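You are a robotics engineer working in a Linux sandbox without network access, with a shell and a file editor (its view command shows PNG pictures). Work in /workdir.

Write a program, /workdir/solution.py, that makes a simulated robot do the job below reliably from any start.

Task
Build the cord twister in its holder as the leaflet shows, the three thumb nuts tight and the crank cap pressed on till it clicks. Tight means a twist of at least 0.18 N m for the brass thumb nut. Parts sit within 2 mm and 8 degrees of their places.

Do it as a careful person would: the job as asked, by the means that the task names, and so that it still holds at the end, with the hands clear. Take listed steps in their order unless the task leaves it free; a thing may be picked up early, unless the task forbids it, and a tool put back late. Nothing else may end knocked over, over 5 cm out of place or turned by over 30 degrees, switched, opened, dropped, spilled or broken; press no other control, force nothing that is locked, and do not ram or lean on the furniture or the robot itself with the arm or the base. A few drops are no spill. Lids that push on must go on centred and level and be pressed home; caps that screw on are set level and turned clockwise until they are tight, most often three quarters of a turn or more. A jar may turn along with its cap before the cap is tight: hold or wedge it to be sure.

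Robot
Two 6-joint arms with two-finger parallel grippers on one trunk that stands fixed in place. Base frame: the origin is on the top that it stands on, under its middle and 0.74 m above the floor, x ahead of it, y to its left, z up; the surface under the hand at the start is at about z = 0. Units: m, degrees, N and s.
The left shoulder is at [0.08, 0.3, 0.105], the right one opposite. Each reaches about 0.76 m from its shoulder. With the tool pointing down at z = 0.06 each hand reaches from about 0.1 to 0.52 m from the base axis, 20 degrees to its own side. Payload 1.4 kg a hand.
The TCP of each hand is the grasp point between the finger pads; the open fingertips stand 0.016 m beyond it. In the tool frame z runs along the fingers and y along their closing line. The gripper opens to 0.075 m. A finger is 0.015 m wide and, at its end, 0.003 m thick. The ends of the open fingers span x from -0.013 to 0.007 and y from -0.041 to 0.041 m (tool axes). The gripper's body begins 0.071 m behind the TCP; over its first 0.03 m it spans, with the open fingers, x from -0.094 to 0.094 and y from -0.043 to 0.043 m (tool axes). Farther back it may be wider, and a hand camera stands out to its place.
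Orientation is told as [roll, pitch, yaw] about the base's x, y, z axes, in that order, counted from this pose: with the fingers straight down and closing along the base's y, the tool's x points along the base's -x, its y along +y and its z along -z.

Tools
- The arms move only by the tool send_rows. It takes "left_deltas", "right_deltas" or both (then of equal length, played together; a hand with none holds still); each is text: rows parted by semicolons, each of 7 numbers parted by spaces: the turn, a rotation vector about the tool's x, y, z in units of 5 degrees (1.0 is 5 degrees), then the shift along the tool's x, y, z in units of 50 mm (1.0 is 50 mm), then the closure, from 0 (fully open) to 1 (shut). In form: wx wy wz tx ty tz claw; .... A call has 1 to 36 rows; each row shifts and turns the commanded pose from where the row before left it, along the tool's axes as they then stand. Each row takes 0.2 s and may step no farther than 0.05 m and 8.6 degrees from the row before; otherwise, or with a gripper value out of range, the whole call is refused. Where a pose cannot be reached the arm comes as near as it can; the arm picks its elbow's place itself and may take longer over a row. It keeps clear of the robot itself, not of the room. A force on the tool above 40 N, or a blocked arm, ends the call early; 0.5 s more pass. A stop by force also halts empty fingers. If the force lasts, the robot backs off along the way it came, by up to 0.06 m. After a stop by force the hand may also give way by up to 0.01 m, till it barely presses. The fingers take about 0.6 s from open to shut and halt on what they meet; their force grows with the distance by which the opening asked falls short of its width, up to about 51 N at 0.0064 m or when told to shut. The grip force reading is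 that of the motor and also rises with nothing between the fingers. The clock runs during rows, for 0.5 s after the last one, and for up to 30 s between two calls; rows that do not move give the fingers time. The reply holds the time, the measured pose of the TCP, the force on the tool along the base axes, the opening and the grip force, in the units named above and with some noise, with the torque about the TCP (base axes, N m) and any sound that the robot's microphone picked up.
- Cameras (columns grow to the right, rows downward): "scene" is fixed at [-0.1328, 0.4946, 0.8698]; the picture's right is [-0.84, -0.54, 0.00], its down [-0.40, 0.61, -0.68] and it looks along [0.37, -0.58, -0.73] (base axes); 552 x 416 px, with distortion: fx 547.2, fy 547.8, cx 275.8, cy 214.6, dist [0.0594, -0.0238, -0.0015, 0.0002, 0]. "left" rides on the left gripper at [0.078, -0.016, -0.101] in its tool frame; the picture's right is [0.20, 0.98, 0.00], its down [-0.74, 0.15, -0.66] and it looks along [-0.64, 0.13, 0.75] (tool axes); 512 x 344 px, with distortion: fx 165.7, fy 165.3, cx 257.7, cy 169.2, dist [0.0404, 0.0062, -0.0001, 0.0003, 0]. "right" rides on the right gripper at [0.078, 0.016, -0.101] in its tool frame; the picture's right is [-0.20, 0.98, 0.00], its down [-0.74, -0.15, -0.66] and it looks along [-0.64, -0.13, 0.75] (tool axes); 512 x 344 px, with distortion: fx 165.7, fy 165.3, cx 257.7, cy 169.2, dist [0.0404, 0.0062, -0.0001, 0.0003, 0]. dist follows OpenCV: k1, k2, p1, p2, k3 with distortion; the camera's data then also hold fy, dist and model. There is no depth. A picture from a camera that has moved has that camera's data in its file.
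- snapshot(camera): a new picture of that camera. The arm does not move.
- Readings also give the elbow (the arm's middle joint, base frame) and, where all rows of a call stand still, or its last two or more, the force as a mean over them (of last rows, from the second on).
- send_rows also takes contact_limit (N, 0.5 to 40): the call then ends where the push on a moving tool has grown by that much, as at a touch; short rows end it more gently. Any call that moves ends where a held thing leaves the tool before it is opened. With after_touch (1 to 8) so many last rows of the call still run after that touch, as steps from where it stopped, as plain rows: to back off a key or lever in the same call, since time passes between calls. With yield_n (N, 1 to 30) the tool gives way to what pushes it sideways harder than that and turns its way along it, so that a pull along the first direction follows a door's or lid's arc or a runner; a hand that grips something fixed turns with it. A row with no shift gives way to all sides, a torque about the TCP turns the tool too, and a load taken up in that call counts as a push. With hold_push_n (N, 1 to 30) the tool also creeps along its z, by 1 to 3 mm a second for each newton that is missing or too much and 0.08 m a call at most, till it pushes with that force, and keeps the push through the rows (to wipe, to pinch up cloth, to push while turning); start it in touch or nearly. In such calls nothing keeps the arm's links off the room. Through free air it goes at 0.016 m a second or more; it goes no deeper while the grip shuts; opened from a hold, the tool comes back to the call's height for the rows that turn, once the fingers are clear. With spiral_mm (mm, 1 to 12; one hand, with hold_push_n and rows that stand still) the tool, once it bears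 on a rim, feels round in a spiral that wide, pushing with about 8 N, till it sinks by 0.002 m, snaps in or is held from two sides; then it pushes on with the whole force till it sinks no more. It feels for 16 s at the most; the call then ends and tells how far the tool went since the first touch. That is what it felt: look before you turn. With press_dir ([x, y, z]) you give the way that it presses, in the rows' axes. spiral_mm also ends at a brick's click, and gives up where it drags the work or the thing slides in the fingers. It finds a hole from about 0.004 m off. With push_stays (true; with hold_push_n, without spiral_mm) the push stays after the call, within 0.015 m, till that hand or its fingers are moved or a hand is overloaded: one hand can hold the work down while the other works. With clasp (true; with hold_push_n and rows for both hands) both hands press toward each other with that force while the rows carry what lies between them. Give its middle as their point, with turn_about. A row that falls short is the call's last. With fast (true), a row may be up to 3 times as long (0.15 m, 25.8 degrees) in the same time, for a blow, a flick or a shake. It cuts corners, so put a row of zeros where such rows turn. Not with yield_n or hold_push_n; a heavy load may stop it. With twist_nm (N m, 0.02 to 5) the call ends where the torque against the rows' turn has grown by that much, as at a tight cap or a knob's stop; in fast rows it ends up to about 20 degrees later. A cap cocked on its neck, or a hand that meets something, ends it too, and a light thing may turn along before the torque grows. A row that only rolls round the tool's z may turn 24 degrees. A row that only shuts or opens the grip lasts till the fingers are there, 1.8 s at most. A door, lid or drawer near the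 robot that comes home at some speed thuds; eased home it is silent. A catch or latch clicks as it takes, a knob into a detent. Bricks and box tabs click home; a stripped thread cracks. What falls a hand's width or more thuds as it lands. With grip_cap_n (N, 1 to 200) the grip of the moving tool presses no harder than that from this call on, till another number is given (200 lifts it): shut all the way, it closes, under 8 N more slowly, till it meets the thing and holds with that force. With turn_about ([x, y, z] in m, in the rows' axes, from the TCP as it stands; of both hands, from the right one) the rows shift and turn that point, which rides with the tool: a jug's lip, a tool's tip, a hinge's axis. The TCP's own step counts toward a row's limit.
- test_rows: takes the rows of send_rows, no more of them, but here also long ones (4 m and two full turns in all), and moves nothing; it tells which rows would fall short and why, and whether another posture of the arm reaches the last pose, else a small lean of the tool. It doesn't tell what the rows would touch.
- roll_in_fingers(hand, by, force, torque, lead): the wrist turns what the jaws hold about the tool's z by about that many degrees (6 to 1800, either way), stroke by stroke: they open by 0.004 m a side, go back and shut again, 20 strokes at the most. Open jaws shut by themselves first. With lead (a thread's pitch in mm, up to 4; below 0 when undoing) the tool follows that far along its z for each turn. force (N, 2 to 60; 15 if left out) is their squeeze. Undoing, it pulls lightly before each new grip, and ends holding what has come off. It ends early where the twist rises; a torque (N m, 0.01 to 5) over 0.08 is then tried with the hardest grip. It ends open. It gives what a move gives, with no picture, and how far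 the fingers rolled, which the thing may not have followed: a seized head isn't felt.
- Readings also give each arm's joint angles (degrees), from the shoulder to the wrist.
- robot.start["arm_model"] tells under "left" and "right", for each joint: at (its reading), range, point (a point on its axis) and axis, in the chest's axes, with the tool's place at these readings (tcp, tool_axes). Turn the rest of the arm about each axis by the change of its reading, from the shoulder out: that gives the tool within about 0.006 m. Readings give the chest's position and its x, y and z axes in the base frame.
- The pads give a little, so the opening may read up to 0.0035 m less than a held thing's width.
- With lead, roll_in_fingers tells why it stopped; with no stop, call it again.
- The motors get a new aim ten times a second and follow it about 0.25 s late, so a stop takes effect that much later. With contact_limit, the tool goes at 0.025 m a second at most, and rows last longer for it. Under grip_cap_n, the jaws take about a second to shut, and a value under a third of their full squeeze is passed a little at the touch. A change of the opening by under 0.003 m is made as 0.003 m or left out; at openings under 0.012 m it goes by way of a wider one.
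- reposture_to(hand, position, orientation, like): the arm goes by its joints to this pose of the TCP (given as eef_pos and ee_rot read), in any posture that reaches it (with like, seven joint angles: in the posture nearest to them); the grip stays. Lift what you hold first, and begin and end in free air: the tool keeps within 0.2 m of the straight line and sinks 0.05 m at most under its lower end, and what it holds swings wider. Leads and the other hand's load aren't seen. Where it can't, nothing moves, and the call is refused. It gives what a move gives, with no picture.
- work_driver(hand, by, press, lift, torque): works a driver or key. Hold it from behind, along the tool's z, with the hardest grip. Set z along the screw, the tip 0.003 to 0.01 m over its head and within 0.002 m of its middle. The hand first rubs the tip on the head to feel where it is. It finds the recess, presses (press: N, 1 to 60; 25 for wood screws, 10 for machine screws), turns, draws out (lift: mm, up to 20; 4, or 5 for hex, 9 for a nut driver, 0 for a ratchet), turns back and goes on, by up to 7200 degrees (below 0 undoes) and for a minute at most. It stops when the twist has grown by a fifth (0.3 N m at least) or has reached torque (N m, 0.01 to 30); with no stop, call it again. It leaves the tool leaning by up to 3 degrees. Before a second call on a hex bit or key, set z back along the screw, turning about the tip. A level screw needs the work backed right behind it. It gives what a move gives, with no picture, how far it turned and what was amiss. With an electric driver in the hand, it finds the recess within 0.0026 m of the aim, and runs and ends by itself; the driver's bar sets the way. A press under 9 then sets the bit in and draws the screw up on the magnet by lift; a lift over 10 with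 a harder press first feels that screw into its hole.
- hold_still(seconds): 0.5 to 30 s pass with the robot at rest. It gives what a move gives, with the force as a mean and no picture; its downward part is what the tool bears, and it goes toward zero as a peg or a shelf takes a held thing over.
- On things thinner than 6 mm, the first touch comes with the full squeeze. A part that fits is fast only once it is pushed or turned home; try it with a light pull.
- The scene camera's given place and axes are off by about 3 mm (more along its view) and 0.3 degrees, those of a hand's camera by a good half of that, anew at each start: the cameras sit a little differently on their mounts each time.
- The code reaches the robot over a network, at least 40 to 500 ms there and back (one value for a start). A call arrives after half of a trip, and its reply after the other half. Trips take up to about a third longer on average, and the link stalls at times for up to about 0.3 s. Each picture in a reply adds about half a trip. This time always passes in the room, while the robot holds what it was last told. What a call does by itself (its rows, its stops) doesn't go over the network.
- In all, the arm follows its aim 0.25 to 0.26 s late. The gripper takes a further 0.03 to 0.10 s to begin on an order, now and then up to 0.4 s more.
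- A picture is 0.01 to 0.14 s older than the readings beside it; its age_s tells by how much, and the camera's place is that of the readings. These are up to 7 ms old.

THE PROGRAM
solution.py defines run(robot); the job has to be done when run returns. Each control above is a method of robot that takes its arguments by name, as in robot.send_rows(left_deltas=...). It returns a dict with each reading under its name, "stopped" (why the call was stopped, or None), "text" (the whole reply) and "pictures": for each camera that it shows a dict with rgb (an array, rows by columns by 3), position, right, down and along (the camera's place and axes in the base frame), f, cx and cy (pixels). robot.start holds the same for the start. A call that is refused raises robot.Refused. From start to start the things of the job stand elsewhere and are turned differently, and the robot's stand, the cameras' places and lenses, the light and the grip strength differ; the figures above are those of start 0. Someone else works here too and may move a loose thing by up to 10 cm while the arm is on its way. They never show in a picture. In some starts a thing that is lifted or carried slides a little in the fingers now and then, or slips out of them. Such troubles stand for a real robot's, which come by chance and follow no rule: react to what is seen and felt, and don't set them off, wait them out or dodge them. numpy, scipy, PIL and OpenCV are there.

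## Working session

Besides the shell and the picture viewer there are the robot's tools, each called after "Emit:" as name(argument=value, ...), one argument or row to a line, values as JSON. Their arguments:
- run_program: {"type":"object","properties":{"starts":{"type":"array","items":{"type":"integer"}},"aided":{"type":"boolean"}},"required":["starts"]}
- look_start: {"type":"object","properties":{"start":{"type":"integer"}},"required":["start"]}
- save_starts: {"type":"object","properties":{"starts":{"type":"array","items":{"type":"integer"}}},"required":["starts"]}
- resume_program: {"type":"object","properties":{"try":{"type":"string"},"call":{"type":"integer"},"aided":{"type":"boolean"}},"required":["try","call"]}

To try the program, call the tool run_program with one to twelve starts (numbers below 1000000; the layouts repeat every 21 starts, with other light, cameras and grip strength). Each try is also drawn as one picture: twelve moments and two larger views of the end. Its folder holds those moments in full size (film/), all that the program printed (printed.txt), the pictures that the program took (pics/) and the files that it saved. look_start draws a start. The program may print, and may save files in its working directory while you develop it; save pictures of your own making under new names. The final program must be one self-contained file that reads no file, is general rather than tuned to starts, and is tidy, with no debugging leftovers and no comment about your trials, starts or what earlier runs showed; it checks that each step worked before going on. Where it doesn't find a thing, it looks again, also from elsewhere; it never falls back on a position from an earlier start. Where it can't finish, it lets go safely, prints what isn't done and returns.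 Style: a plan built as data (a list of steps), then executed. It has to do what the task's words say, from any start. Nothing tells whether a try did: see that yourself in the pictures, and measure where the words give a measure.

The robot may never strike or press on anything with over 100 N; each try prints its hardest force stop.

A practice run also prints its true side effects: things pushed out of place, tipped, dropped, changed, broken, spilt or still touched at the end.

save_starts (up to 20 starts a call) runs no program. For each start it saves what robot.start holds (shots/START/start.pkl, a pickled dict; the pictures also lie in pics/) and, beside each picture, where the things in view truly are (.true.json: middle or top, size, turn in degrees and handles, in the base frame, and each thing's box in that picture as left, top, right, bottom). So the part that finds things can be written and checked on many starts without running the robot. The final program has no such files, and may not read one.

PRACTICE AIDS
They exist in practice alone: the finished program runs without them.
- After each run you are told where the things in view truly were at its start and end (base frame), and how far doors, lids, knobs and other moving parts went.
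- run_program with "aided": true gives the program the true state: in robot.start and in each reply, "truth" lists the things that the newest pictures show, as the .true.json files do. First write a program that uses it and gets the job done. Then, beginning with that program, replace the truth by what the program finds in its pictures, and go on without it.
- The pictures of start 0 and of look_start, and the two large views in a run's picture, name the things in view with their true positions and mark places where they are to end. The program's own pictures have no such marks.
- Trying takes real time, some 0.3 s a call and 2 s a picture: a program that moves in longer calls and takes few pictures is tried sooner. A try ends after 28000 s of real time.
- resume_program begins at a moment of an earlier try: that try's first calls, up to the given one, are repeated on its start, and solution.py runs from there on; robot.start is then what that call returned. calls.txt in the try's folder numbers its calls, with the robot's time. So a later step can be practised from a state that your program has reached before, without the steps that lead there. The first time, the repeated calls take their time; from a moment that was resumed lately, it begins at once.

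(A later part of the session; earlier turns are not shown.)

```bash
cd /workdir; cat src/i_see.py src/m_bench.py
```

```text
# ---------------------------------------------------------------- seeing the parts

def ramp(value, zero, one):
    return np.clip((value - zero) / (one - zero), 0, 1)


def likeness(rgb, white):
    """How much colours look like each of the parts' colours, from 0 to 1."""
    red, green, blue = np.moveaxis(rgb / white.astype(np.float32) + 0.03, -1, 0)
    warm, yellow = np.log(red / green), np.log(green / blue)
    return np.stack([ramp(yellow, 0.5, 0.75) * ramp(warm, 0.7, 0.55) * ramp(green, 0.12, 0.22),
                     ramp(green, 0.66, 0.42) * ramp(yellow, 0.22, 0.12) * ramp(np.abs(warm), 0.16, 0.08),
                     ramp(yellow + warm, 0.05, 0.11) * ramp(yellow + warm, 0.42, 0.3) * ramp(green, 0.3, 0.45),
                     ramp(warm, 0.55, 0.8), ramp(warm, -0.05, -0.13),
                     ramp(warm, 0.29, 0.37) * ramp(warm, 0.7, 0.55) * ramp(yellow, 0.65, 0.5) * ramp(green, 0.7, 0.5),
                     0 * green], -1)


def edge_favour(view, sides):
    """Prefers edges that have the model's colours on the right sides."""
    rows, (left_colour, right_colour) = np.arange(len(sides)), sides.T

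    def favour(left, right):
        change = likeness(left, view.white) - likeness(right, view.white)
        seen = np.maximum(change[rows, :, left_colour], -change[rows, :, right_colour])
        result = 0.15 + 0.85 * ramp(seen, 0.05, 0.5)
        result[(left_colour == right_colour) | ((sides == STEEL) | (sides < 0)).all(1)] = 0.6
        darker = ramp(right.sum(-1) / (left.sum(-1) + 1), 0.95, 0.7)
        return np.where(right_colour[:, None] == HOLE, darker, result)
    return favour


def teeth_equations(kind, frame, view, points, tangents, outward):
    """Like edge_equations for a gear's rim, which lies where its colour is used up on average."""
    sight, radial = points - place(inverse(frame), view.eye), unit(points * (1, 1, 0))
    normals = unit(np.cross(sight, tangents)) * outward[:, None]
    smear = np.ptp(kind.lead.z) * np.abs(dot(sight, np.cross(UP, radial))) / (np.abs(sight[:, 2]) + 1e-6)
    inset = (2.4 * np.clip(1 - smear / 4.5, 0.2, 1) - 1.5) * dot(radial, normals)
    pixels = view.project(place(frame, points[:, None] + normals[:, None] * np.arange(-4, 4.1, 0.8)[:, None] * MM))
    like = likeness(sample(view.rgb, pixels), view.white)[..., kind.lead.colour]
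    misses = (like.mean(1) - 0.5) * 8.8 + inset
    support = view.shows(pixels).all(1) * np.clip(like[:, :2].mean(1) - like[:, -2:].mean(1), 0.05, 1)
    weight = np.sqrt(support) / 0.9
    return normals @ frame[:3, :3].T / MM * weight[:, None], misses * weight, support / (1 + (misses / 3) ** 2)


def part_equations(kind, frame, view, solids, tolerance):
    """Edge equations of a part in a view, the points they hold for, how much they count and how well they are met."""
    local, tangents, sides = kind.outline(place(inverse(frame), view.eye))
    points, outward = place(frame, local), (sides[:, 0] >= 0) * 1.0 - (sides[:, 1] >= 0)
    toothed = (norm(local[:, :2]) > (kind.lead.radius - 2) * MM) & (kind.lead.teeth > 0)
    seen = view.shows(view.project(points)) & (view.local(points)[:, 2] > 0.02) & in_sight(view.blocks(solids), view.eye, points, 1.5 * MM)
    plain, toothed = np.flatnonzero(seen & ~toothed), np.flatnonzero(seen & toothed & (outward != 0))
    found = [edge_equations(view, points[plain], tangents[plain] @ frame[:3, :3].T, tolerance, edge_favour(view, sides[plain]))]
    if len(toothed):
        found.append(teeth_equations(kind, frame, view, local[toothed], tangents[toothed], outward[toothed]))
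    (rows, misses, support), used = joined(found), np.r_[plain, toothed]
    outward[toothed] = 1
    weight = np.where(sides[used, 0] == sides[used, 1], 0.4, 1.0)
    swell = outward[used] * norm(rows) * view.local(points[used])[:, 2] / view.focal[0]
    return np.c_[rows, swell] * weight[:, None], misses * weight, points[used], weight ** 2, support


def spread(shift, angle):
    return np.diag(np.r_[np.broadcast_to(shift, 3) * MM, np.broadcast_to(angle, 3) * DEG] ** 2)


def fit_edges(kind, frame, views, solids, tolerances, doubt=spread(8, 25)):
    """Moves a part until its edges lie on those in the views.

    Gives its frame, the share of its edges that were found, and the covariance of its heart's pose. Blur makes
    outlines swell or shrink a little, so that is fitted too and not taken for distance.
    """
    start = heart = frame @ pose(position=kind.heart)
    hold = np.diag(np.full(7, 0.3 ** -2))
    hold[:6, :6] = np.linalg.inv(doubt)
    for tolerance in tolerances:
        firm, push, found, sought = hold.copy(), hold @ np.r_[difference(start, heart), 0], 0, 1e-9
        for view in views:
            rows, misses, points, weight, support = part_equations(kind, heart @ pose(position=-kind.heart), view, solids, tolerance)
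            rows = np.c_[rows[:, :3], np.cross(points - heart[:3, 3], rows[:, :3]), rows[:, 3]]
            firm, push = firm + rows.T @ rows, push + rows.T @ misses
            found, sought = found + support @ weight, sought + weight.sum()
        heart = nudged(heart, np.linalg.solve(firm, push)[:6])
    return heart @ pose(position=-kind.heart), found / sought, np.linalg.inv(firm)[:6, :6]


def register(view, paddle, parts, solids):
    """Corrects where a view was taken from by the edges of the paddle and of the parts on it."""
    told, hold = view.pose, np.linalg.inv(2 * view.arm.doubt(view.q))
    for tolerance in (2.5, 1.6, 1, 0.6, 0.5):
        equations = [paddle_equations(view, paddle, view.blocks(solids), tolerance)]
        for part in parts:
            rows, misses, points, _, _ = part_equations(part.kind, part.frame, view, solids, tolerance)
            equations.append((np.c_[-rows[:, :3], np.cross(rows[:, :3], points - view.eye)], misses))
        rows, misses = joined(equations)
        view.pose = nudged(view.pose, np.linalg.solve(hold + rows.T @ rows, hold @ difference(told, view.pose) + rows.T @ misses))


def colour_overlap(kind, frames, views, solids):
    """For each frame, how well the part would cover just the patches of its colours in the views."""
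    middle, colours = place(frames, kind.middle).mean(0), np.unique(kind.colours[kind.colours != STEEL])
    pieces = carried(kind.bulk, frames)
    steps = np.linspace(-1, 1, 23) * (kind.size + 4 * MM)
    across = np.stack(np.meshgrid(steps, steps, 0), -1).reshape(-1, 3)
    across = across[norm(across) <= steps[-1]]
    both, either = np.zeros(len(frames)), 1e-9
    for view in views:
        points = middle + across @ shortest_turn(UP, middle - view.eye).T
        pixels = view.project(points)
        points, pixels = points[view.shows(pixels)], pixels[view.shows(pixels)]
        hits = first_hits(pieces, view.eye, points).reshape(len(points), *pieces.shape[:2])
        cover = first_hits(view.blocks(solids), view.eye, points).min(1)
        shown = np.where(hits.min(2) < cover[:, None] + 0.015, kind.colours[hits.argmin(2)], -1)[..., None] == colours
        like = (likeness(sample(view.rgb, pixels), view.white)[:, colours] * (cover > 1 - steps[-1] / norm(middle - view.eye))[:, None])[:, None]
        both, either = both + np.minimum(shown, like).sum((0, 2)), either + np.maximum(shown, like).sum((0, 2))
    return both / either


def nearest_views(views, point, solids, count):
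    """The closest views that show a point."""
    showing = [view for view in views if view.local(point)[2] > 0.03 and view.shows(view.project(point), 8)
               and in_sight(view.blocks(solids), view.eye, point[None], 4 * MM)[0]]
    return sorted(showing, key=lambda view: norm(view.eye - point))[:count]


def colour_spots(views, points, colours, reach=0.42):
    """For points (..., 3), how much the views agree that a patch of each colour is there."""
    total, count = np.zeros(points.shape[:-1] + (len(colours),)), np.zeros(points.shape[:-1])
    for view in views:
        like = likeness(cv2.GaussianBlur(view.rgb.astype(np.float32), (0, 0), 0.8), view.white)
        like[..., CREAM] = cv2.erode(like[..., CREAM], np.ones((3, 3), np.uint8))
        like[..., BLACK] -= 0.8 * cv2.blur(like[..., BLACK] * view.open, (41, 41))
        near = (norm(points - view.eye) < reach) & (view.local(points)[..., 2] > 0.03)
        pixels = view.project(points[near])
        weight = view.shows(pixels) * np.minimum(1, 0.25 / norm(points[near] - view.eye)) ** 3
        total[near] += weight[:, None] * sample(cv2.GaussianBlur(like[..., colours], (0, 0), 1.5), pixels).reshape(len(pixels), len(colours))
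        count[near] += weight
    return total / (count[..., None] + 0.5)


def colour_middle(point, colour, radius, views):
    """Draws a point to the middle of the patches of a colour around it."""
    steps = np.linspace(-1, 1, 15) * radius
    across = np.stack(np.meshgrid(steps, steps, 0), -1).reshape(-1, 3)
    across = across[norm(across) <= radius]
    for _ in range(3):
        firm, push = 0.02 * np.eye(3), np.zeros(3)
        for view in views:
            facing = shortest_turn(UP, point - view.eye)
            pixels = view.project(point + across @ facing.T)
            like = likeness(sample(view.rgb, pixels), view.white)[:, colour] * view.shows(pixels)
            weight = view.shows(pixels).mean() ** 4 * min(1, like.mean() * 5)
            firm += weight * facing[:, :2] @ facing[:, :2].T
            push += weight * facing @ (like @ across) / (like.sum() + 1e-6)
        point = point + np.linalg.solve(firm, push)
    return point


def postures(kind):
    """Ways in which a kind of part may lie about."""
    tilts = {COVER: (0,), CRANK: (0, 20), DRIVE: (0, 36, 105), PINION: (0, 45, 73, 95, 180)}.get(kind, (0, 25, 50, 70, 90, 180))
    turns = [axis_turn(2, angle) @ axis_turn(1, tilt * DEG) for tilt in tilts
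             for angle in np.arange(0, 2 * math.pi, math.pi / 6)[:1 if tilt % 180 == 0 and kind not in (CRANK, COVER) else None]]
    if kind is CRANK:
        turns = [axis_turn(2, angle) @ axis_turn(0, roll * DEG) @ axis_turn(1, pitch * DEG) for angle in np.arange(0, 2 * math.pi, math.pi / 12)
                 for roll, pitch in ((0, 0), (0, 15), (0, -15), (90, 0), (-90, 0))]
    return np.array(turns)


def recognise(kind, point, views, solids, tries=3):
    """The best fit of a kind of part to the patch of its colour at a point: its frame and a score up to 1."""
    lead = kind.lead
    point = colour_middle(point, lead.colour, 1.3 * math.hypot(lead.radius, np.ptp(lead.z) / 2) * MM, views)
    turns = postures(kind)
    frames = pose(turns, point - turns @ kind.heart)
    rough = colour_overlap(kind, frames, views[:4], solids)
    if rough.max() < 0.2:
        return frames[0], 0.0
    if kind in (PINION, CRANK, COVER):
        likely = np.argsort(-rough)[:24]
        frames, rough = frames[likely], rough[likely] + [fit_edges(kind, frame, views[:3], solids, [1.5])[1] for frame in frames[likely]]
    return max((appraised(kind, frame, views, solids, (2.5, 1.6, 1, 0.6)) for frame in frames[np.argsort(-rough)[:tries]]), key=lambda fit: fit[1])


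def appraised(kind, frame, views, solids, tolerances):
    """A loose part's frame fitted to the views, and a score for its edges, its colours and its resting on something."""
    frame, edges, _ = fit_edges(kind, frame, views, solids, tolerances)
    gap = signed_distance(solids, place(frame, kind.points)).min()
    return frame, (edges + colour_overlap(kind, frame[None], views, solids)[0]) / 2 * (0.4 + 0.6 * ramp(abs(gap), 9 * MM, 2 * MM))


def find_parts(views, ground, solids, kinds=KINDS, heights=(7, 14, 22, 32), spare=4):
    """Parts that stand on a grid of ground points: (score, kind, frame), best first, none overlapping."""
    colours = sorted({kind.lead.colour for kind in kinds})
    points = ground[:, :, None] + np.array(heights)[:, None] * MM * UP
    votes = np.nan_to_num(colour_spots(views, points, colours))
    fits = []
    for colour, vote in zip(colours, np.moveaxis(votes, -1, 0)):
        rivals = [kind for kind in kinds if kind.lead.colour == colour]
        vote = ndimage.gaussian_filter(vote, (rivals[0].lead.radius / 12,) * 2 + (0,))
        for _ in range(sum(kind.count for kind in rivals) + spare):
            spot = points[np.unravel_index(vote.argmax(), vote.shape)]
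            if vote.max() < 0.1:
                break
            vote[norm((points - spot)[..., :2]) < (9 + rivals[0].lead.radius) * MM] = 0
            near = nearest_views(views, spot, solids, 6)
            for kind in rivals if len(near) > 1 else ():
                frame, score = recognise(kind, spot, near, solids)
                fits.append((score, kind, frame))
    found = []
    for score, kind, frame in sorted(fits, key=lambda fit: -fit[0]):
        heart = place(frame, kind.heart)
        if score > 0.2 and all(signed_distance(carried(other.bulk, at), heart).min() > 3 * MM for _, other, at in found):
            found.append((score, kind, frame))
    return found


def tooth_phase(kind, frame, views, solids):
    """The angle of one of a gear's teeth in its frame, and how clearly the teeth were seen."""
    gear, angles = kind.lead, np.arange(0, 2 * math.pi, 2 * math.pi / kind.lead.teeth / 12)
    total = 0
    for view in views:
        for inset in (1.0, 1.8, 2.6):
            points = place(frame, (heading(angles) * (gear.radius - inset) + gear.z[1] * UP) * MM)
            pixels = view.project(points)
            seen = (view.shows(pixels) & in_sight(np.r_[view.blocks(solids), kind.solids(frame)], view.eye, points, MM)).reshape(-1, 12).all(1)
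            red, green, blue = np.log(sample(view.rgb, pixels) + 8).T
            waves = ((red - green if gear.colour == RED else 2 * blue - red) * np.exp(1j * gear.teeth * angles)).reshape(-1, 12).sum(1)
            total += (waves / (np.abs(waves) + 0.1))[seen].sum()
    return np.angle(total) / gear.teeth, abs(total) / (3 * gear.teeth * len(views))


# ---------------------------------------------------------------- the bench

PARKED = {"right": np.radians((-45, -40, 118, 50, 0, 0)), "left": np.radians((45, -40, 118, 50, 0, 0))}
SURVEY = {
    "right": ((-14, -24, 116, 80, 8, 46), (-26, 10, 88, 78, -10, 100), (-66, -24, 116, 72, 8, 98),
              (22, -2, 106, 48, -6, 110), (46, 30, 64, 78, -14, 112), (56, -26, 116, 72, 2, -56),
              (46, 34, 52, 80, 8, -12), (-24, -8, 118, 82, 34, -74), (-58, 38, 58, 70, 40, -80),
              (-40, 24, 74, 78, 20, -90), (-8, 16, 76, 80, -4, -112), (-22, 14, 80, 82, -4, -50),
              (-4, -18, 112, 78, -8, -40)),
    "left": ((-70, 46, 34, 82, 6, -82), (-64, -32, 120, 70, 2, 62), (-34, 10, 84, 82, 10, 114),
             (-28, 40, 56, 76, -42, 108), (-56, -20, 112, 74, -2, 24), (-30, 8, 88, 74, -4, -18),
             (-40, -8, 106, 74, 10, -58), (-28, 14, 84, 70, 16, -104), (-34, 4, 102, 40, 10, -108),
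             (-52, 38, 58, 76, 32, -114), (-80, 24, 68, 82, 0, -94))}


class Bench:
    """The two arms and all that is known of what stands on the table."""

    def __init__(self, robot):
        self.robot = robot
        self.arms = [Arm(robot, side) for side in ("right", "left")]
        self.paddle, self.fixtures, self.views = None, [], []

    def other(self, arm):
        return self.arms[arm is self.arms[0]]

    def obstacles(self, arm):
        return np.array(self.fixtures + self.other(arm).solids())

    def go(self, arm, q, rest=0):
        arm.travel(q, self.obstacles(arm), rest=rest)

    def park(self, arm):
        if arm.effort(PARKED[arm.side]) > 0.1:
            self.go(arm, PARKED[arm.side])

    def look_at(self, arm, target, distances, elevations, unlike=(), aside=1.0):
        """Takes a picture of a point, from a direction other than those of the given views."""
        q, eyes = arm.viewpoints(target, distances, elevations)
        cost = 0.25 * arm.effort(q) + 8 * norm(eyes - target)
        for view in unlike:
            cost += aside * 3 * np.maximum(1 - angle_between(eyes - target, view.eye - target) / (70 * DEG), 0) ** 2
        solids = self.obstacles(arm)
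        for some in np.array_split(np.argsort(cost), 1 + len(cost) // 32):
            for k in some[arm.clearance(q[some], solids) > 14 * MM]:
                if in_sight(solids, eyes[k], target[None], 12 * MM)[0]:
                    self.go(arm, q[k], rest=2)
                    return arm.look()
        raise Trouble("no place to look from")

    def survey(self):
        """Looks over the table with both hands, finds the paddle and learns where the arms truly are."""
        for arm in self.arms:
            arm.follow([arm.q - (0, 14 * DEG, 0, 0, 0, 0), PARKED[arm.side]])
        for arm in self.arms:
            for q in np.radians(SURVEY[arm.side]):
                arm.follow([q], rest=2)
                self.views.append(arm.look())
            arm.follow([PARKED[arm.side]])
        survey = Survey(self.arms, self.views)
        survey.adjust([8, 6, 4, 3, 2, 1.5, 1, 0.7])
        self.paddle, match = find_paddle(self.views)
        survey.carry(pose(position=-self.paddle[2, 3] * UP))
        self.paddle[2, 3] = 0
        self.fixtures = [solid for solids in (room_solids, holder_solids, rack_solids, tray_solids, paddle_solids) for solid in solids(self.paddle)]
        self.fixtures.append(block(WORLD, (0, 900), (-900, 900), (0, 45)))
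        self.fixtures.append(block(self.paddle, (-200, 200), (80, 480), (0, 90)))
        self.anchor(survey, [3, 2, 2, 1.5, 1, 0.7])
        for arm in self.arms:
            close = []
            for elevations in ((55, 85), (35, 55), (25, 40), (45, 70), (25, 45)):
                close.append(self.look_at(arm, place(self.paddle, DECK * MM * UP), (0.11, 0.2), elevations, close))
            self.views += close
            self.park(arm)
        self.anchor(Survey(self.arms, self.views), [2, 1.5, 1, 0.7, 0.6, 0.5, 0.4])
        return match

    def anchor(self, survey, tolerances):
        solids = paddle_solids(self.paddle)
        survey.adjust(tolerances, lambda view, tolerance: paddle_equations(view, self.paddle, solids, tolerance))
```

```bash
cd /workdir; cat src/k_plan.py; cat dev/exp.py
```

```text
# ---------------------------------------------------------------- choosing a grasp

APPROACH = 35 * MM
LET_GO = 6 * MM
SPARE_OPENINGS = np.array([14, 8, 5]) * MM


@dataclass
class Move:
    """How one arm takes a part and where it brings it. The ways are offsets from the tool's poses."""

    arm: Arm
    part: Part
    grip: Grip
    hand: np.ndarray
    cost: float
    start: np.ndarray
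    opening: float
    way_in: np.ndarray
    way_up: np.ndarray
    goal: np.ndarray
    way_out: np.ndarray

    @property
    def load(self):
        return Cloud(place(inverse(self.hand), self.part.kind.points))


def spins(count):
    return pose(axis_turn(2, np.arange(count) * 2 * math.pi / count))


@functools.lru_cache(maxsize=None)
def pinches(kind):
    """Ways to pinch a kind of part: the tool in its frame, the grips, and costs. Round parts are pinched along their y."""
    found = []
    for grip in kind.grips:
        leans = np.arange(-180, 180, 7.5) if kind.round else np.arange(-45, 46, 7.5)
        heights = np.linspace(*grip.z, 3 + int(np.ptp(grip.z) / 16))
        lean, height, depth = (column.ravel() for column in np.meshgrid(np.radians(leans), heights, (5, 9, 12, 14)))
        rotations = axis_turn(1, lean) @ TOOL_DOWN
        hands = pose(rotations, (height[:, None] * UP - rotations[..., 2] * depth[:, None]) * MM)
        x, _, z = np.moveaxis(place(inverse(hands), np.linspace(*grip.z, 40)[:, None] * UP * MM), -1, 0) / MM
        contact = ((z < 15) & (z > -8) & (x < 5.5) & (x > -5 - (16 - z) / 3)).mean(1) * np.ptp(grip.z)
        costs = grip.dislike + 0.3 * ramp(contact, 14, 7) + 3 * ramp(contact, 6, 3) ** 2
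        if grip.lean is not None:
            costs += np.abs(lean / DEG - grip.lean) / 8
        for spin in spins(1 if kind.round else 2 if grip.flat else 18):
            spun = shifted(spin @ hands, grip.x * MM * EX)
            good = (contact > 3) & (hand_cloud(round(grip.width + 3), 1).clearance(spun, kind.solids(WORLD)) > 0.9 * MM)
            found.append((spun[good], np.full(good.sum(), grip), costs[good]))
    return joined(found)


def like_frames(kind, frame, count=24):
    """All frames in which a part would look as it does in this one."""
    if not kind.round:
        return frame[None]
    axis = frame[:3, 2]
    level = unit(np.cross(UP, axis) + 1e-6 * unit(np.cross(axis, frame[:3, 0])))
    frames = pose(np.stack([np.cross(level, axis), level, axis], 1), frame[:3, 3]) @ spins(count)
    return np.concatenate([frames, frames @ pose(TOOL_DOWN, kind.height * UP)]) if kind.either_way_up else frames


def tightness(room):
    """The cost of passing something closely."""
    return np.where(room > 0.6 * MM, 4 * ramp(room, 3.5 * MM, 0.6 * MM) ** 2 + 0.5 * ramp(room, 8 * MM, 0), np.inf)


def awkwardness(arm, tools):
    """The cost of tool poses for an arm: leaning, stretching, nearing the joints' limits, and a flat line of sight."""
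    q = arm.joints(tools)
    slack = arm.slack(q)
    cost = (1.5 * ramp(slack, 9 * DEG, 2 * DEG) ** 2 + ramp(q[..., 2], 65 * DEG, 25 * DEG) + 0.2 * ramp(np.abs(q[..., 4]), 0, 60 * DEG)
            + 0.6 * (1 + tools[..., 2, 2]) + 2 * ramp(tools[..., 2, :3] @ arm.told_mount[:3, 3], 85 * MM, 10 * MM))
    return np.where(slack > 2 * DEG, cost, np.inf)


def clearest_way(arm, tool, ways, solids, opening, load=None):
    """Of straight ways from a tool pose, the one of least cost, and that cost."""
    shares = np.array([0.15, 0.3, 0.5, 0.75, 1])[:, None]
    q = arm.joints(shifted(tool, np.array(ways)[:, None] * shares))
    room = arm.clearance(np.nan_to_num(q), solids, opening).reshape(len(ways), -1)
    costs = tightness(room.min(1)) + 2 * ramp(room[:, -1], 12 * MM, 0) + np.where(arm.slack(q).min(1) > DEG, 0, np.inf)
    if load:
        room = load.clearance(shifted(tool, np.array([0 * UP, *ways])[:, None] * shares), solids).reshape(-1, len(shares))
        costs += 3 * ramp(room[1:].min(1), min(room[0, 0], 0), min(room[0, 0], 0) - 3 * MM) + ramp(room[1:, -1], 8 * MM, 0)
    return ways[costs.argmin()], costs.min()


class Holds:
    """The costs for an arm of each pinch at each of some frames: to take a part there or, given a rise, to bring it there.

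    The costs start as lower bounds. Only the promising ones are checked, first for room, then for ways in and out.
    """

    def __init__(self, arm, kind, frames, solids, rise=None):
        self.arm, self.kind, self.frames, self.solids, self.rise = arm, kind, frames, solids, rise
        self.hands, self.grips, costs = pinches(kind)
        tilts = frames[:, 2] @ self.hands
        corners = np.concatenate([corners.reshape(-1, 3) for corners, _ in hand_pieces(0.02, arm.sign)])
        self.over_table = tightness((tilts[..., :3] @ corners.T).min(-1) + tilts[..., 3])
        pinch, frame = np.nonzero((tilts[..., 2] < -0.3) & (self.over_table < np.inf))
        tools = frames[frame] @ self.hands[pinch]
        own = awkwardness(arm, tools)
        own = own / 2 + costs[pinch] if rise is None else np.maximum(own, awkwardness(arm, shifted(tools, rise * UP)))
        self.costs = np.full(tilts.shape[:2], np.inf)
        self.costs[pinch, frame] = own + self.over_table[pinch, frame]
        self.openings, self.ways = np.zeros(self.costs.shape), {}

    def check_room(self, pinch, frame):
        q = self.arm.joints(self.frames[frame] @ self.hands[pinch])
        openings = self.grips[pinch[0]].width * MM + (SPARE_OPENINGS if self.rise is None else np.array([LET_GO]))
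        costs = np.array([tightness(self.arm.clearance(q, self.solids, opening)) + extra for opening, extra in zip(openings, (0, 0.6, 2))])
        self.costs[pinch, frame] += costs.min(0) - self.over_table[pinch, frame]
        self.openings[pinch, frame] = openings[costs.argmin(0)]

    def check_ways(self, pinch, frame):
        arm, tool, width = self.arm, self.frames[frame] @ self.hands[pinch], self.grips[pinch].width * MM
        backs = [APPROACH * unit(share * UP - (1 - share) * tool[:3, 2]) for share in (0, 0.5, 1)]
        with_part = np.concatenate([self.solids, self.kind.solids(self.frames[frame])])
        empty, first = clearest_way(arm, tool, backs + [0.6 * way for way in backs], with_part, self.openings[pinch, frame])
        if self.rise is None:
            load = Cloud(place(inverse(self.hands[pinch]), self.kind.points))
            laden, second = clearest_way(arm, tool, [0.7 * way for way in backs[::-1]], self.solids, width, load)
        else:
            laden, second = clearest_way(arm, tool, [self.rise * UP], self.solids, width)
        self.ways[pinch, frame] = empty, laden
        self.costs[pinch, frame] += (first + second) / 2 - 0.5

    def best(self, other):
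        """The best pinch and frame together with the holds at the move's other end; None if that took more checking."""
        total = self.costs + other.costs.min(1, keepdims=True)
        best = np.unravel_index(total.argmin(), total.shape)
        if best in self.ways or total[best] == np.inf:
            return best
        if self.openings[best]:
            self.check_ways(*best)
        else:
            total[(self.openings > 0) | (self.grips != self.grips[best[0]])[:, None]] = np.inf
            self.check_room(*np.unravel_index(np.argsort(total, None, "stable")[:min(64, np.isfinite(total).sum())], total.shape))
        return None


def least_cost(take, bring):
    return (take.costs.min(1) + bring.costs.min(1)).min()


def best_move(part, takes, brings, limit=np.inf):
    """The cheapest move, given each arm's holds at both ends; None if there is none under the limit."""
    for _ in range(300):
        take, bring = min(zip(takes, brings), key=lambda ends: least_cost(*ends))
        if least_cost(take, bring) >= limit:
            return None
        first = take.best(bring)
        last = first and bring.best(take)
        if last and first[0] == last[0]:
            return Move(take.arm, part, take.grips[first[0]], take.hands[first[0]], least_cost(take, bring), take.frames[first[1]],
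                        take.openings[first], *take.ways[first], bring.frames[last[1]], bring.ways[last][0])
    return None


def resting_places(part, paddle, solids, random, count=260):
    """Frames in which a part could be put down: on free table or, if small, on the rack's high step."""
    kind = part.kind
    tilts = kind.rests + (180,) * int(part.frame[2, 2] < -0.7 and 0 in kind.rests)
    turns = axis_turn(2, random.uniform(0, 2 * math.pi, count)) @ axis_turn(1, np.radians(random.choice(tilts, count)))
    spots = random.uniform((-0.22, -0.28, 0), (-0.13, 0.32, 0), (count, 3))
    if kind.size < 0.02:
        spots[::3] = random.choice(RACK_SPOTS, len(spots[::3])) * MM
    spots = place(paddle, spots)
    frames = pose(turns, spots - turns @ kind.middle)
    frames[:, 2, 3] += spots[:, 2] - place(frames, kind.points)[..., 2].min(1)
    around = signed_distance(solids, place(frames, kind.middle))
    around[signed_distance(solids, spots - MM * UP) < 0] = np.inf
    return frames[around.min(1) > kind.size + 12 * MM]


def plan_move(arms, part, goals, rise, paddle, solids, random):
    """The next move that takes a part towards one of its goal frames, and whether it ends there.

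    Where no single grasp serves well, the part is first put down elsewhere, turned so that the next grasp does.
    """
    kind = part.kind
    takes = [Holds(arm, kind, like_frames(kind, part.frame), solids) for arm in arms]
    seats = [Holds(arm, kind, goals, solids, rise) for arm in arms]
    best = best_move(part, takes, seats)
    direct, limit = True, best.cost - 2.5 if best else np.inf
    if limit < 1.5:
        return best, direct
    stops = [[[Holds(arm, kind, like_frames(kind, frame, 8 if abs(frame[2, 2]) > 0.9 else 2), solids, height) for arm in arms]
              for height in (15 * MM, None)] for frame in resting_places(part, paddle, solids, random)]

    def onward(stop):
        return min(min(map(least_cost, stop[1], seats)), 9 + 2 * min(np.sort(holds.costs.min(1))[:60].clip(0, 5).mean() for holds in stop[1]))

    for _ in range(min(25, len(stops))):
        bounds = [min(map(least_cost, takes, stop[0])) + onward(stop) for stop in stops]
        if min(bounds) >= limit - 0.3:
            break
        stop = stops.pop(np.argmin(bounds))
        move = best_move(part, takes, stop[0], limit - onward(stop))
        if move:
            best_move(part, stop[1], seats, limit - move.cost)
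            if move.cost + onward(stop) < limit:
                best, direct, limit = move, False, move.cost + onward(stop)
    return best, direct
"experiment helpers for resumed runs"
import sys;sys.path.insert(0,'/workdir/dev')
from off import *
def restore(robot,run,state=None):
    b=ready('/workdir/runs/'+run); r=Rec(robot); b.robot=r; b.r=r; b.parts=truth_parts(b); b.fixtures=list(b.S); b.rng=np.random.default_rng(0); b.pics=[]
    for a in b.arms: a.robot=r; a.note(robot.start); a.command=a.told_pose(PARKED[a.side])
    if state:
        D=pickle.load(open('/workdir/runs/'+state,'rb'))
        for p,(F,s) in zip(b.parts,D['parts']): p.frame=F; p.seated=s
        for a in b.arms: a.command,a.claw=D[a.side]
        b.extra=D.get('extra')
    b.skip=None; r.cmds=[]
    def spy(a):
        play=a.play
        def f(P,**o): s=play(P,**o); r.cmds.append((a.side,a.told_joints(a.command),a.q,np.r_[a.force,a.reply[a.side+'_ft_torque']],o,s)); return s
        a.play=f
    for a in b.arms: spy(a)
    b.obstacles=lambda arm:np.array(b.fixtures+b.other(arm).solids()+[s for p in b.parts if p is not b.skip for s in p.solids])
    return b
def save(b,name,extra=None):
    pickle.dump(dict(parts=[(p.frame,p.seated) for p in b.parts],extra=extra,**{a.side:(a.command,a.claw) for a in b.arms}),open(name+'.pkl','wb')); b.r.log('STATE',name,'call',b.r.n)
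def look(b,arm):
    v=arm.look(); v.arm_solids=np.array(arm.solids()[:-5]+b.other(arm).solids()); b.pics.append(v); return v
def side(b,o,z=115,size=.15):
    v=look(b,o); b.shots.append(around(v,place(b.paddle,z*MM*UP),size,300,.8)[0])
def still(b,part=None): return np.array(b.fixtures+[s for p in b.parts if p is not part for s in p.solids])
def realign(old,new,kind):
    if not kind.round: return new
    if new[:3,2]@old[:3,2]<0: new=new@pose(TOOL_DOWN,kind.height*UP)
    return pose(shortest_turn(old[:3,2],new[:3,2])@old[:3,:3],new[:3,3])
def rot6(R): return np.kron(np.eye(2),R)
def fetch(b,m,**grip):
    a,p,k=m.arm,m.part,m.part.kind; b.park(b.other(a)); a.claw=1-m.opening/OPEN; pick=m.start@m.hand
    b.go(a,a.joints(shifted(pick,m.way_in)),rest=1); v=look(b,a); S=still(b,p)
    F,sc,_=fit_edges(k,p.frame,[v],S,(2.5,1.6,1,.7,.5),spread((2,2,.3),(.3,.3,3) if abs(p.frame[2,2])>.999 else 1.5)); F=realign(m.start,F,k)
    b.r.log('refit',k.name,difference(F,m.start)/U6,'%.2f'%sc); pick=F@m.hand; b.shots.append(draw(v,k,F,size=max(.05,2.4*k.size),out=300))
    a.glide(shifted(pick,.25*m.way_in),stride=12*MM); a.settle(pick,.8*MM); e=difference(a.tool,pick)/U6
    a.set_jaws(0,**grip); b.r.log('grip',e,'open %.1f'%(a.opening/MM),a.reply[a.side+'_finger_force'],'after',difference(a.tool,pick)/U6)
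    H=inverse(a.tool)@F; H=pose(shortest_turn(H[:3,2],H[:3,2]*(1,0,1))@H[:3,:3],H[:3,3]); H[1,3]-=place(H,(m.grip.x*MM,0,np.mean(m.grip.z)*MM))[1]; m.hand=inverse(H)
    b.skip=p; a.glide(shifted(a.tool,m.way_up))
def hover(b,m,rise):
    a=m.arm; T=shifted(m.goal@m.hand,rise*UP); a.travel(a.joints(T),b.obstacles(a),m.load,1)
def sight(b,m):
    a=m.arm; v=look(b,a); S=np.concatenate([still(b,m.part),m.part.kind.solids(a.tool@inverse(m.hand))]); v.arm_solids=np.zeros((0,16))
    register(v,b.paddle,[p for p in b.parts if p.seated and p.kind in (COVER,SPACER)],S); return v,v.pose@inverse(a.mount)
def inhand(b,m):
    a,k=m.arm,m.part.kind; v,T=sight(b,m); F=T@inverse(m.hand); R=rot6(T[:3,:3]); D=R@spread((1,.6,1),(.7,2,.7))@R.T+spread((0,0,1.5),0)
    G,sc,C=fit_edges(k,F,[v],still(b,m.part),(2.5,1.6,1,.7,.5),D); G=realign(F,G,k); A=np.c_[np.eye(3),np.cross(np.eye(3),G[:3,3]-place(G,k.heart)).T]; m.doubt=A@C@A.T
    b.r.log('inhand reg',difference(T,a.tool)[:3]/MM,'fit',R.T@difference(G,F)/U6,'%.2f'%sc,'sd',np.sqrt(np.diag(m.doubt))/MM); m.hand=inverse(G)@T; m.off=T[:3,3]-a.tool[:3,3]
    b.shots.append(draw(v,k,G,size=max(.05,2.4*k.size),out=300))
def where(b,m,see=False): return difference((sight(b,m)[1] if see else shifted(m.arm.tool,m.off))@inverse(m.hand),m.goal)/U6
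def release(b,m):
    a=m.arm; a.trim=np.zeros(3); T=a.tool; a.glide(T); a.set_jaws(m.grip.width*MM+LET_GO); a.glide(shifted(T,m.way_out)); m.part.frame=m.goal; m.part.seated=True; b.skip=None
def main(f):
    def run(robot):
        B=[]
        try: f(robot,B)
        except Exception: print(traceback.format_exc()[-900:])
        if B:
            b=B[0]; pickle.dump(b.r.cmds,open('cmds.pkl','wb')); pickle.dump([freeze(v) for v in b.pics],open('pics.pkl','wb'))
            if b.shots: sheet([cv2.resize(s,(300,300)) for s in b.shots],min(5,len(b.shots)),'shots.png')
    return run
def begin(robot,B,*a):
    b=restore(robot,*a); b.shots=[]; B.append(b); return b


def peck(b,m,mouth,force=2.5,n=10,need=2.5,reach=.9,twist=0):
    a=m.arm; tip=inverse(m.hand)[:3,3]; E=b.rng.multivariate_normal(np.zeros(3),m.doubt/MM**2*1.5+.3*np.eye(3),3000); W=np.ones(len(E)); T=m.goal@m.hand
    a.trim=-m.off; a.settle(shifted(T,(mouth+4)*MM*UP-m.off*0),9*MM,tip,0); w=where(b,m,True); a.trim=a.trim+.7*([0,0,mouth+4]-w[:3])*MM; b.r.log('hover',w-[0,0,mouth+4,0,0,0])
    for k in range(n):
        c=-E[b.rng.choice(len(E),150,p=W/W.sum())]; aim=c[(np.exp(-dot((c[:,None]+E)[...,:2],(c[:,None]+E)[...,:2])/2)@W).argmax()]; aim[2]=-W@E[:,2]/W.sum(); at=shifted(T,(aim+mouth*UP)*MM)
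        rows=[a.aim(shifted(at,z*MM*UP)) for z in (4,4,2.6,1.3,0)]+[a.aim(at,-UP*force*s,tip) for s in (.33,.66,1,1)]
        a.move([*between(a.command,rows[0],4*MM),*rows[1:]]); w=where(b,m,True)-[0,0,mouth,0,0,0]; b.r.log('peck',k,aim,w,a.force)
        if w[2]-aim[2]<-need: m.at=w[:2]; return True
        W*=(1-.85*ramp(norm((E+w[:3])[:,:2]),reach+.4,reach-.4))*(np.exp(-(E[:,2]+w[2])**2/2/.7**2)+.02)**(1 if k==0 else .2); a.trim=a.trim+.5*(aim-w[:3])*(1,1,0)*MM
    return False
def sink(b,m,force=3,z=0,spin=0,stride=3,see=True):
    a=m.arm; T=shifted(m.goal@flat_pose(0,0,spin*DEG)@m.hand,np.array([*m.at,z])*MM); a.glide(T,stride=stride*MM,rest=2,push=-UP*force,point=inverse(m.hand)[:3,3]); w=where(b,m,see); b.r.log('sink',force,z,spin,w,a.force,a.reply[a.side+'_ft_torque'][2]); return w
def after(b,m):
    a=m.arm; v=look(b,a); v.arm_solids=np.zeros((0,16)); register(v,b.paddle,[],still(b)); k=m.part.kind; G,sc,_=fit_edges(k,m.goal,[v],still(b,m.part),(2.5,1.6,1,.7,.5),spread((.3,.3,3),.5))
    b.r.log('after',difference(G,m.goal)/U6,'%.2f'%sc); b.shots.append(draw(v,k,m.goal,size=max(.06,2.4*k.size),out=300))

ln=lambda T:np.degrees(np.arccos(-T[2,2])); tl=lambda F:np.degrees(np.arccos(np.clip(F[2,2],-1,1)))
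def say(b,m): b.r.log('MOVE',m.part.kind.name,m.arm.side,'%.1f'%m.cost,'grip',m.grip.width,inverse(m.hand)[:3,3]/MM,'leans %d %d'%(ln(m.start@m.hand),ln(m.goal@m.hand)),'camx %.1f'%(m.goal@m.hand)[2,0],m.goal[:3,3]/MM)
def relay(b,m):
    a=m.arm; p=m.part; k=p.kind
    fetch(b,m); hover(b,m,15*MM); a.glide(shifted(m.goal@m.hand,-.5*MM*UP),stride=5*MM,rest=1); release(b,m); p.seated=False
    v=look(b,a); F,sc,_=fit_edges(k,p.frame,[v],still(b,p),(4,2.5,1.6,1,.7,.5),spread((4,4,.5),(3,3,8))); F=realign(p.frame,F,k); b.r.log('laid',difference(F,p.frame)/U6,'%.2f'%sc); p.frame=F; b.shots.append(draw(v,k,F,size=max(.05,2.4*k.size),out=300))
def ready_move(b,p,i,rise,arms=None,G=None):
    for _ in range(4):
        m,direct=plan_move(arms or b.arms,p,seat_goals(b,p.kind,i) if G is None else G,rise,b.paddle,still(b,p),b.rng); say(b,m)
        if direct: return m
        relay(b,m)
def of(b,k): return [p for p in b.parts if p.kind is k]
def resume_move(b,p):
    side,hand,goal,way_out,off,doubt=b.extra; a=[a for a in b.arms if a.side==side][0]; b.skip=p
    m=Move(a,p,p.kind.grips[0],hand,0,None,0,None,None,goal,way_out); m.off=off; m.doubt=doubt; return m
def keep(b,m,name): save(b,name,(m.arm.side,m.hand,m.goal,m.way_out,m.off,m.doubt))
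def phases(b,v,m=None):
    o=[]
    for p in of(b,PINION):
        ph,c=tooth_phase(PINION,b.paddle@pose(position=place(inverse(b.paddle),p.frame[:3,3])),[v],np.array(list(b.S)+(DRIVE.solids(v.pose@inverse(m.arm.mount)@inverse(m.hand)) if m else []))); o.append('%.1f(%.2f)'%(ph/DEG,c))
    if m:
        F=v.pose@inverse(m.arm.mount)@inverse(m.hand); ph,c=tooth_phase(DRIVE,F,[v],b.S); o.append('drive %.1f(%.2f)'%(wrap(ph+yaw_of(F)-yaw_of(b.paddle),15*DEG)/DEG,c))
    b.r.log('phases',*o)
def top_view(b,a,z=77):
    b.park(b.other(a)); v=b.look_at(a,place(b.paddle,z*MM*UP),(.12,.15),(78,90)); b.pics.append(v); register(v,b.paddle,[],still(b)); return v
def seat_phases(b,v):
    P=[tooth_phase(PINION,b.paddle@pose(position=place(inverse(b.paddle),p.frame[:3,3])),[v],b.S) for p in of(b,PINION)]; b.r.log('phases',np.array(P)/[DEG,1]); return np.array(P)[:,0]
def spin_part(b,p,angle,arms):
    k=p.kind; S=still(b,p); F=like_frames(k,p.frame); T=[Holds(a,k,F,S) for a in arms]
    for t in T: t.costs[t.grips!=k.grips[1]]=np.inf
    m=best_move(p,T,T); a=m.arm; m.way_out=m.way_in; say(b,m); pick=m.start@m.hand; a.claw=1-m.opening/OPEN
    b.go(a,a.joints(shifted(pick,m.way_in)),rest=1); a.glide(shifted(pick,.25*m.way_in),stride=12*MM); a.settle(pick,.8*MM); a.set_jaws(0); t0=a.tool
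    a.glide(turned_about(pick,p.frame[:3,3],angle*UP),rest=1); e=angle-difference(a.tool,t0)[5]; a.glide(turned_about(pick,p.frame[:3,3],(angle+e)*UP),rest=1); b.r.log('spun',angle/DEG,e/DEG,difference(a.tool,t0)/U6); release(b,m)
def tr(b,*names): b.r.log('truth',[(t['name'][-5:],[round(x*1000) for x in t['centre']],t['yaw'],t['tilt']) for t in b.r.truth if t['name'] in names])
```

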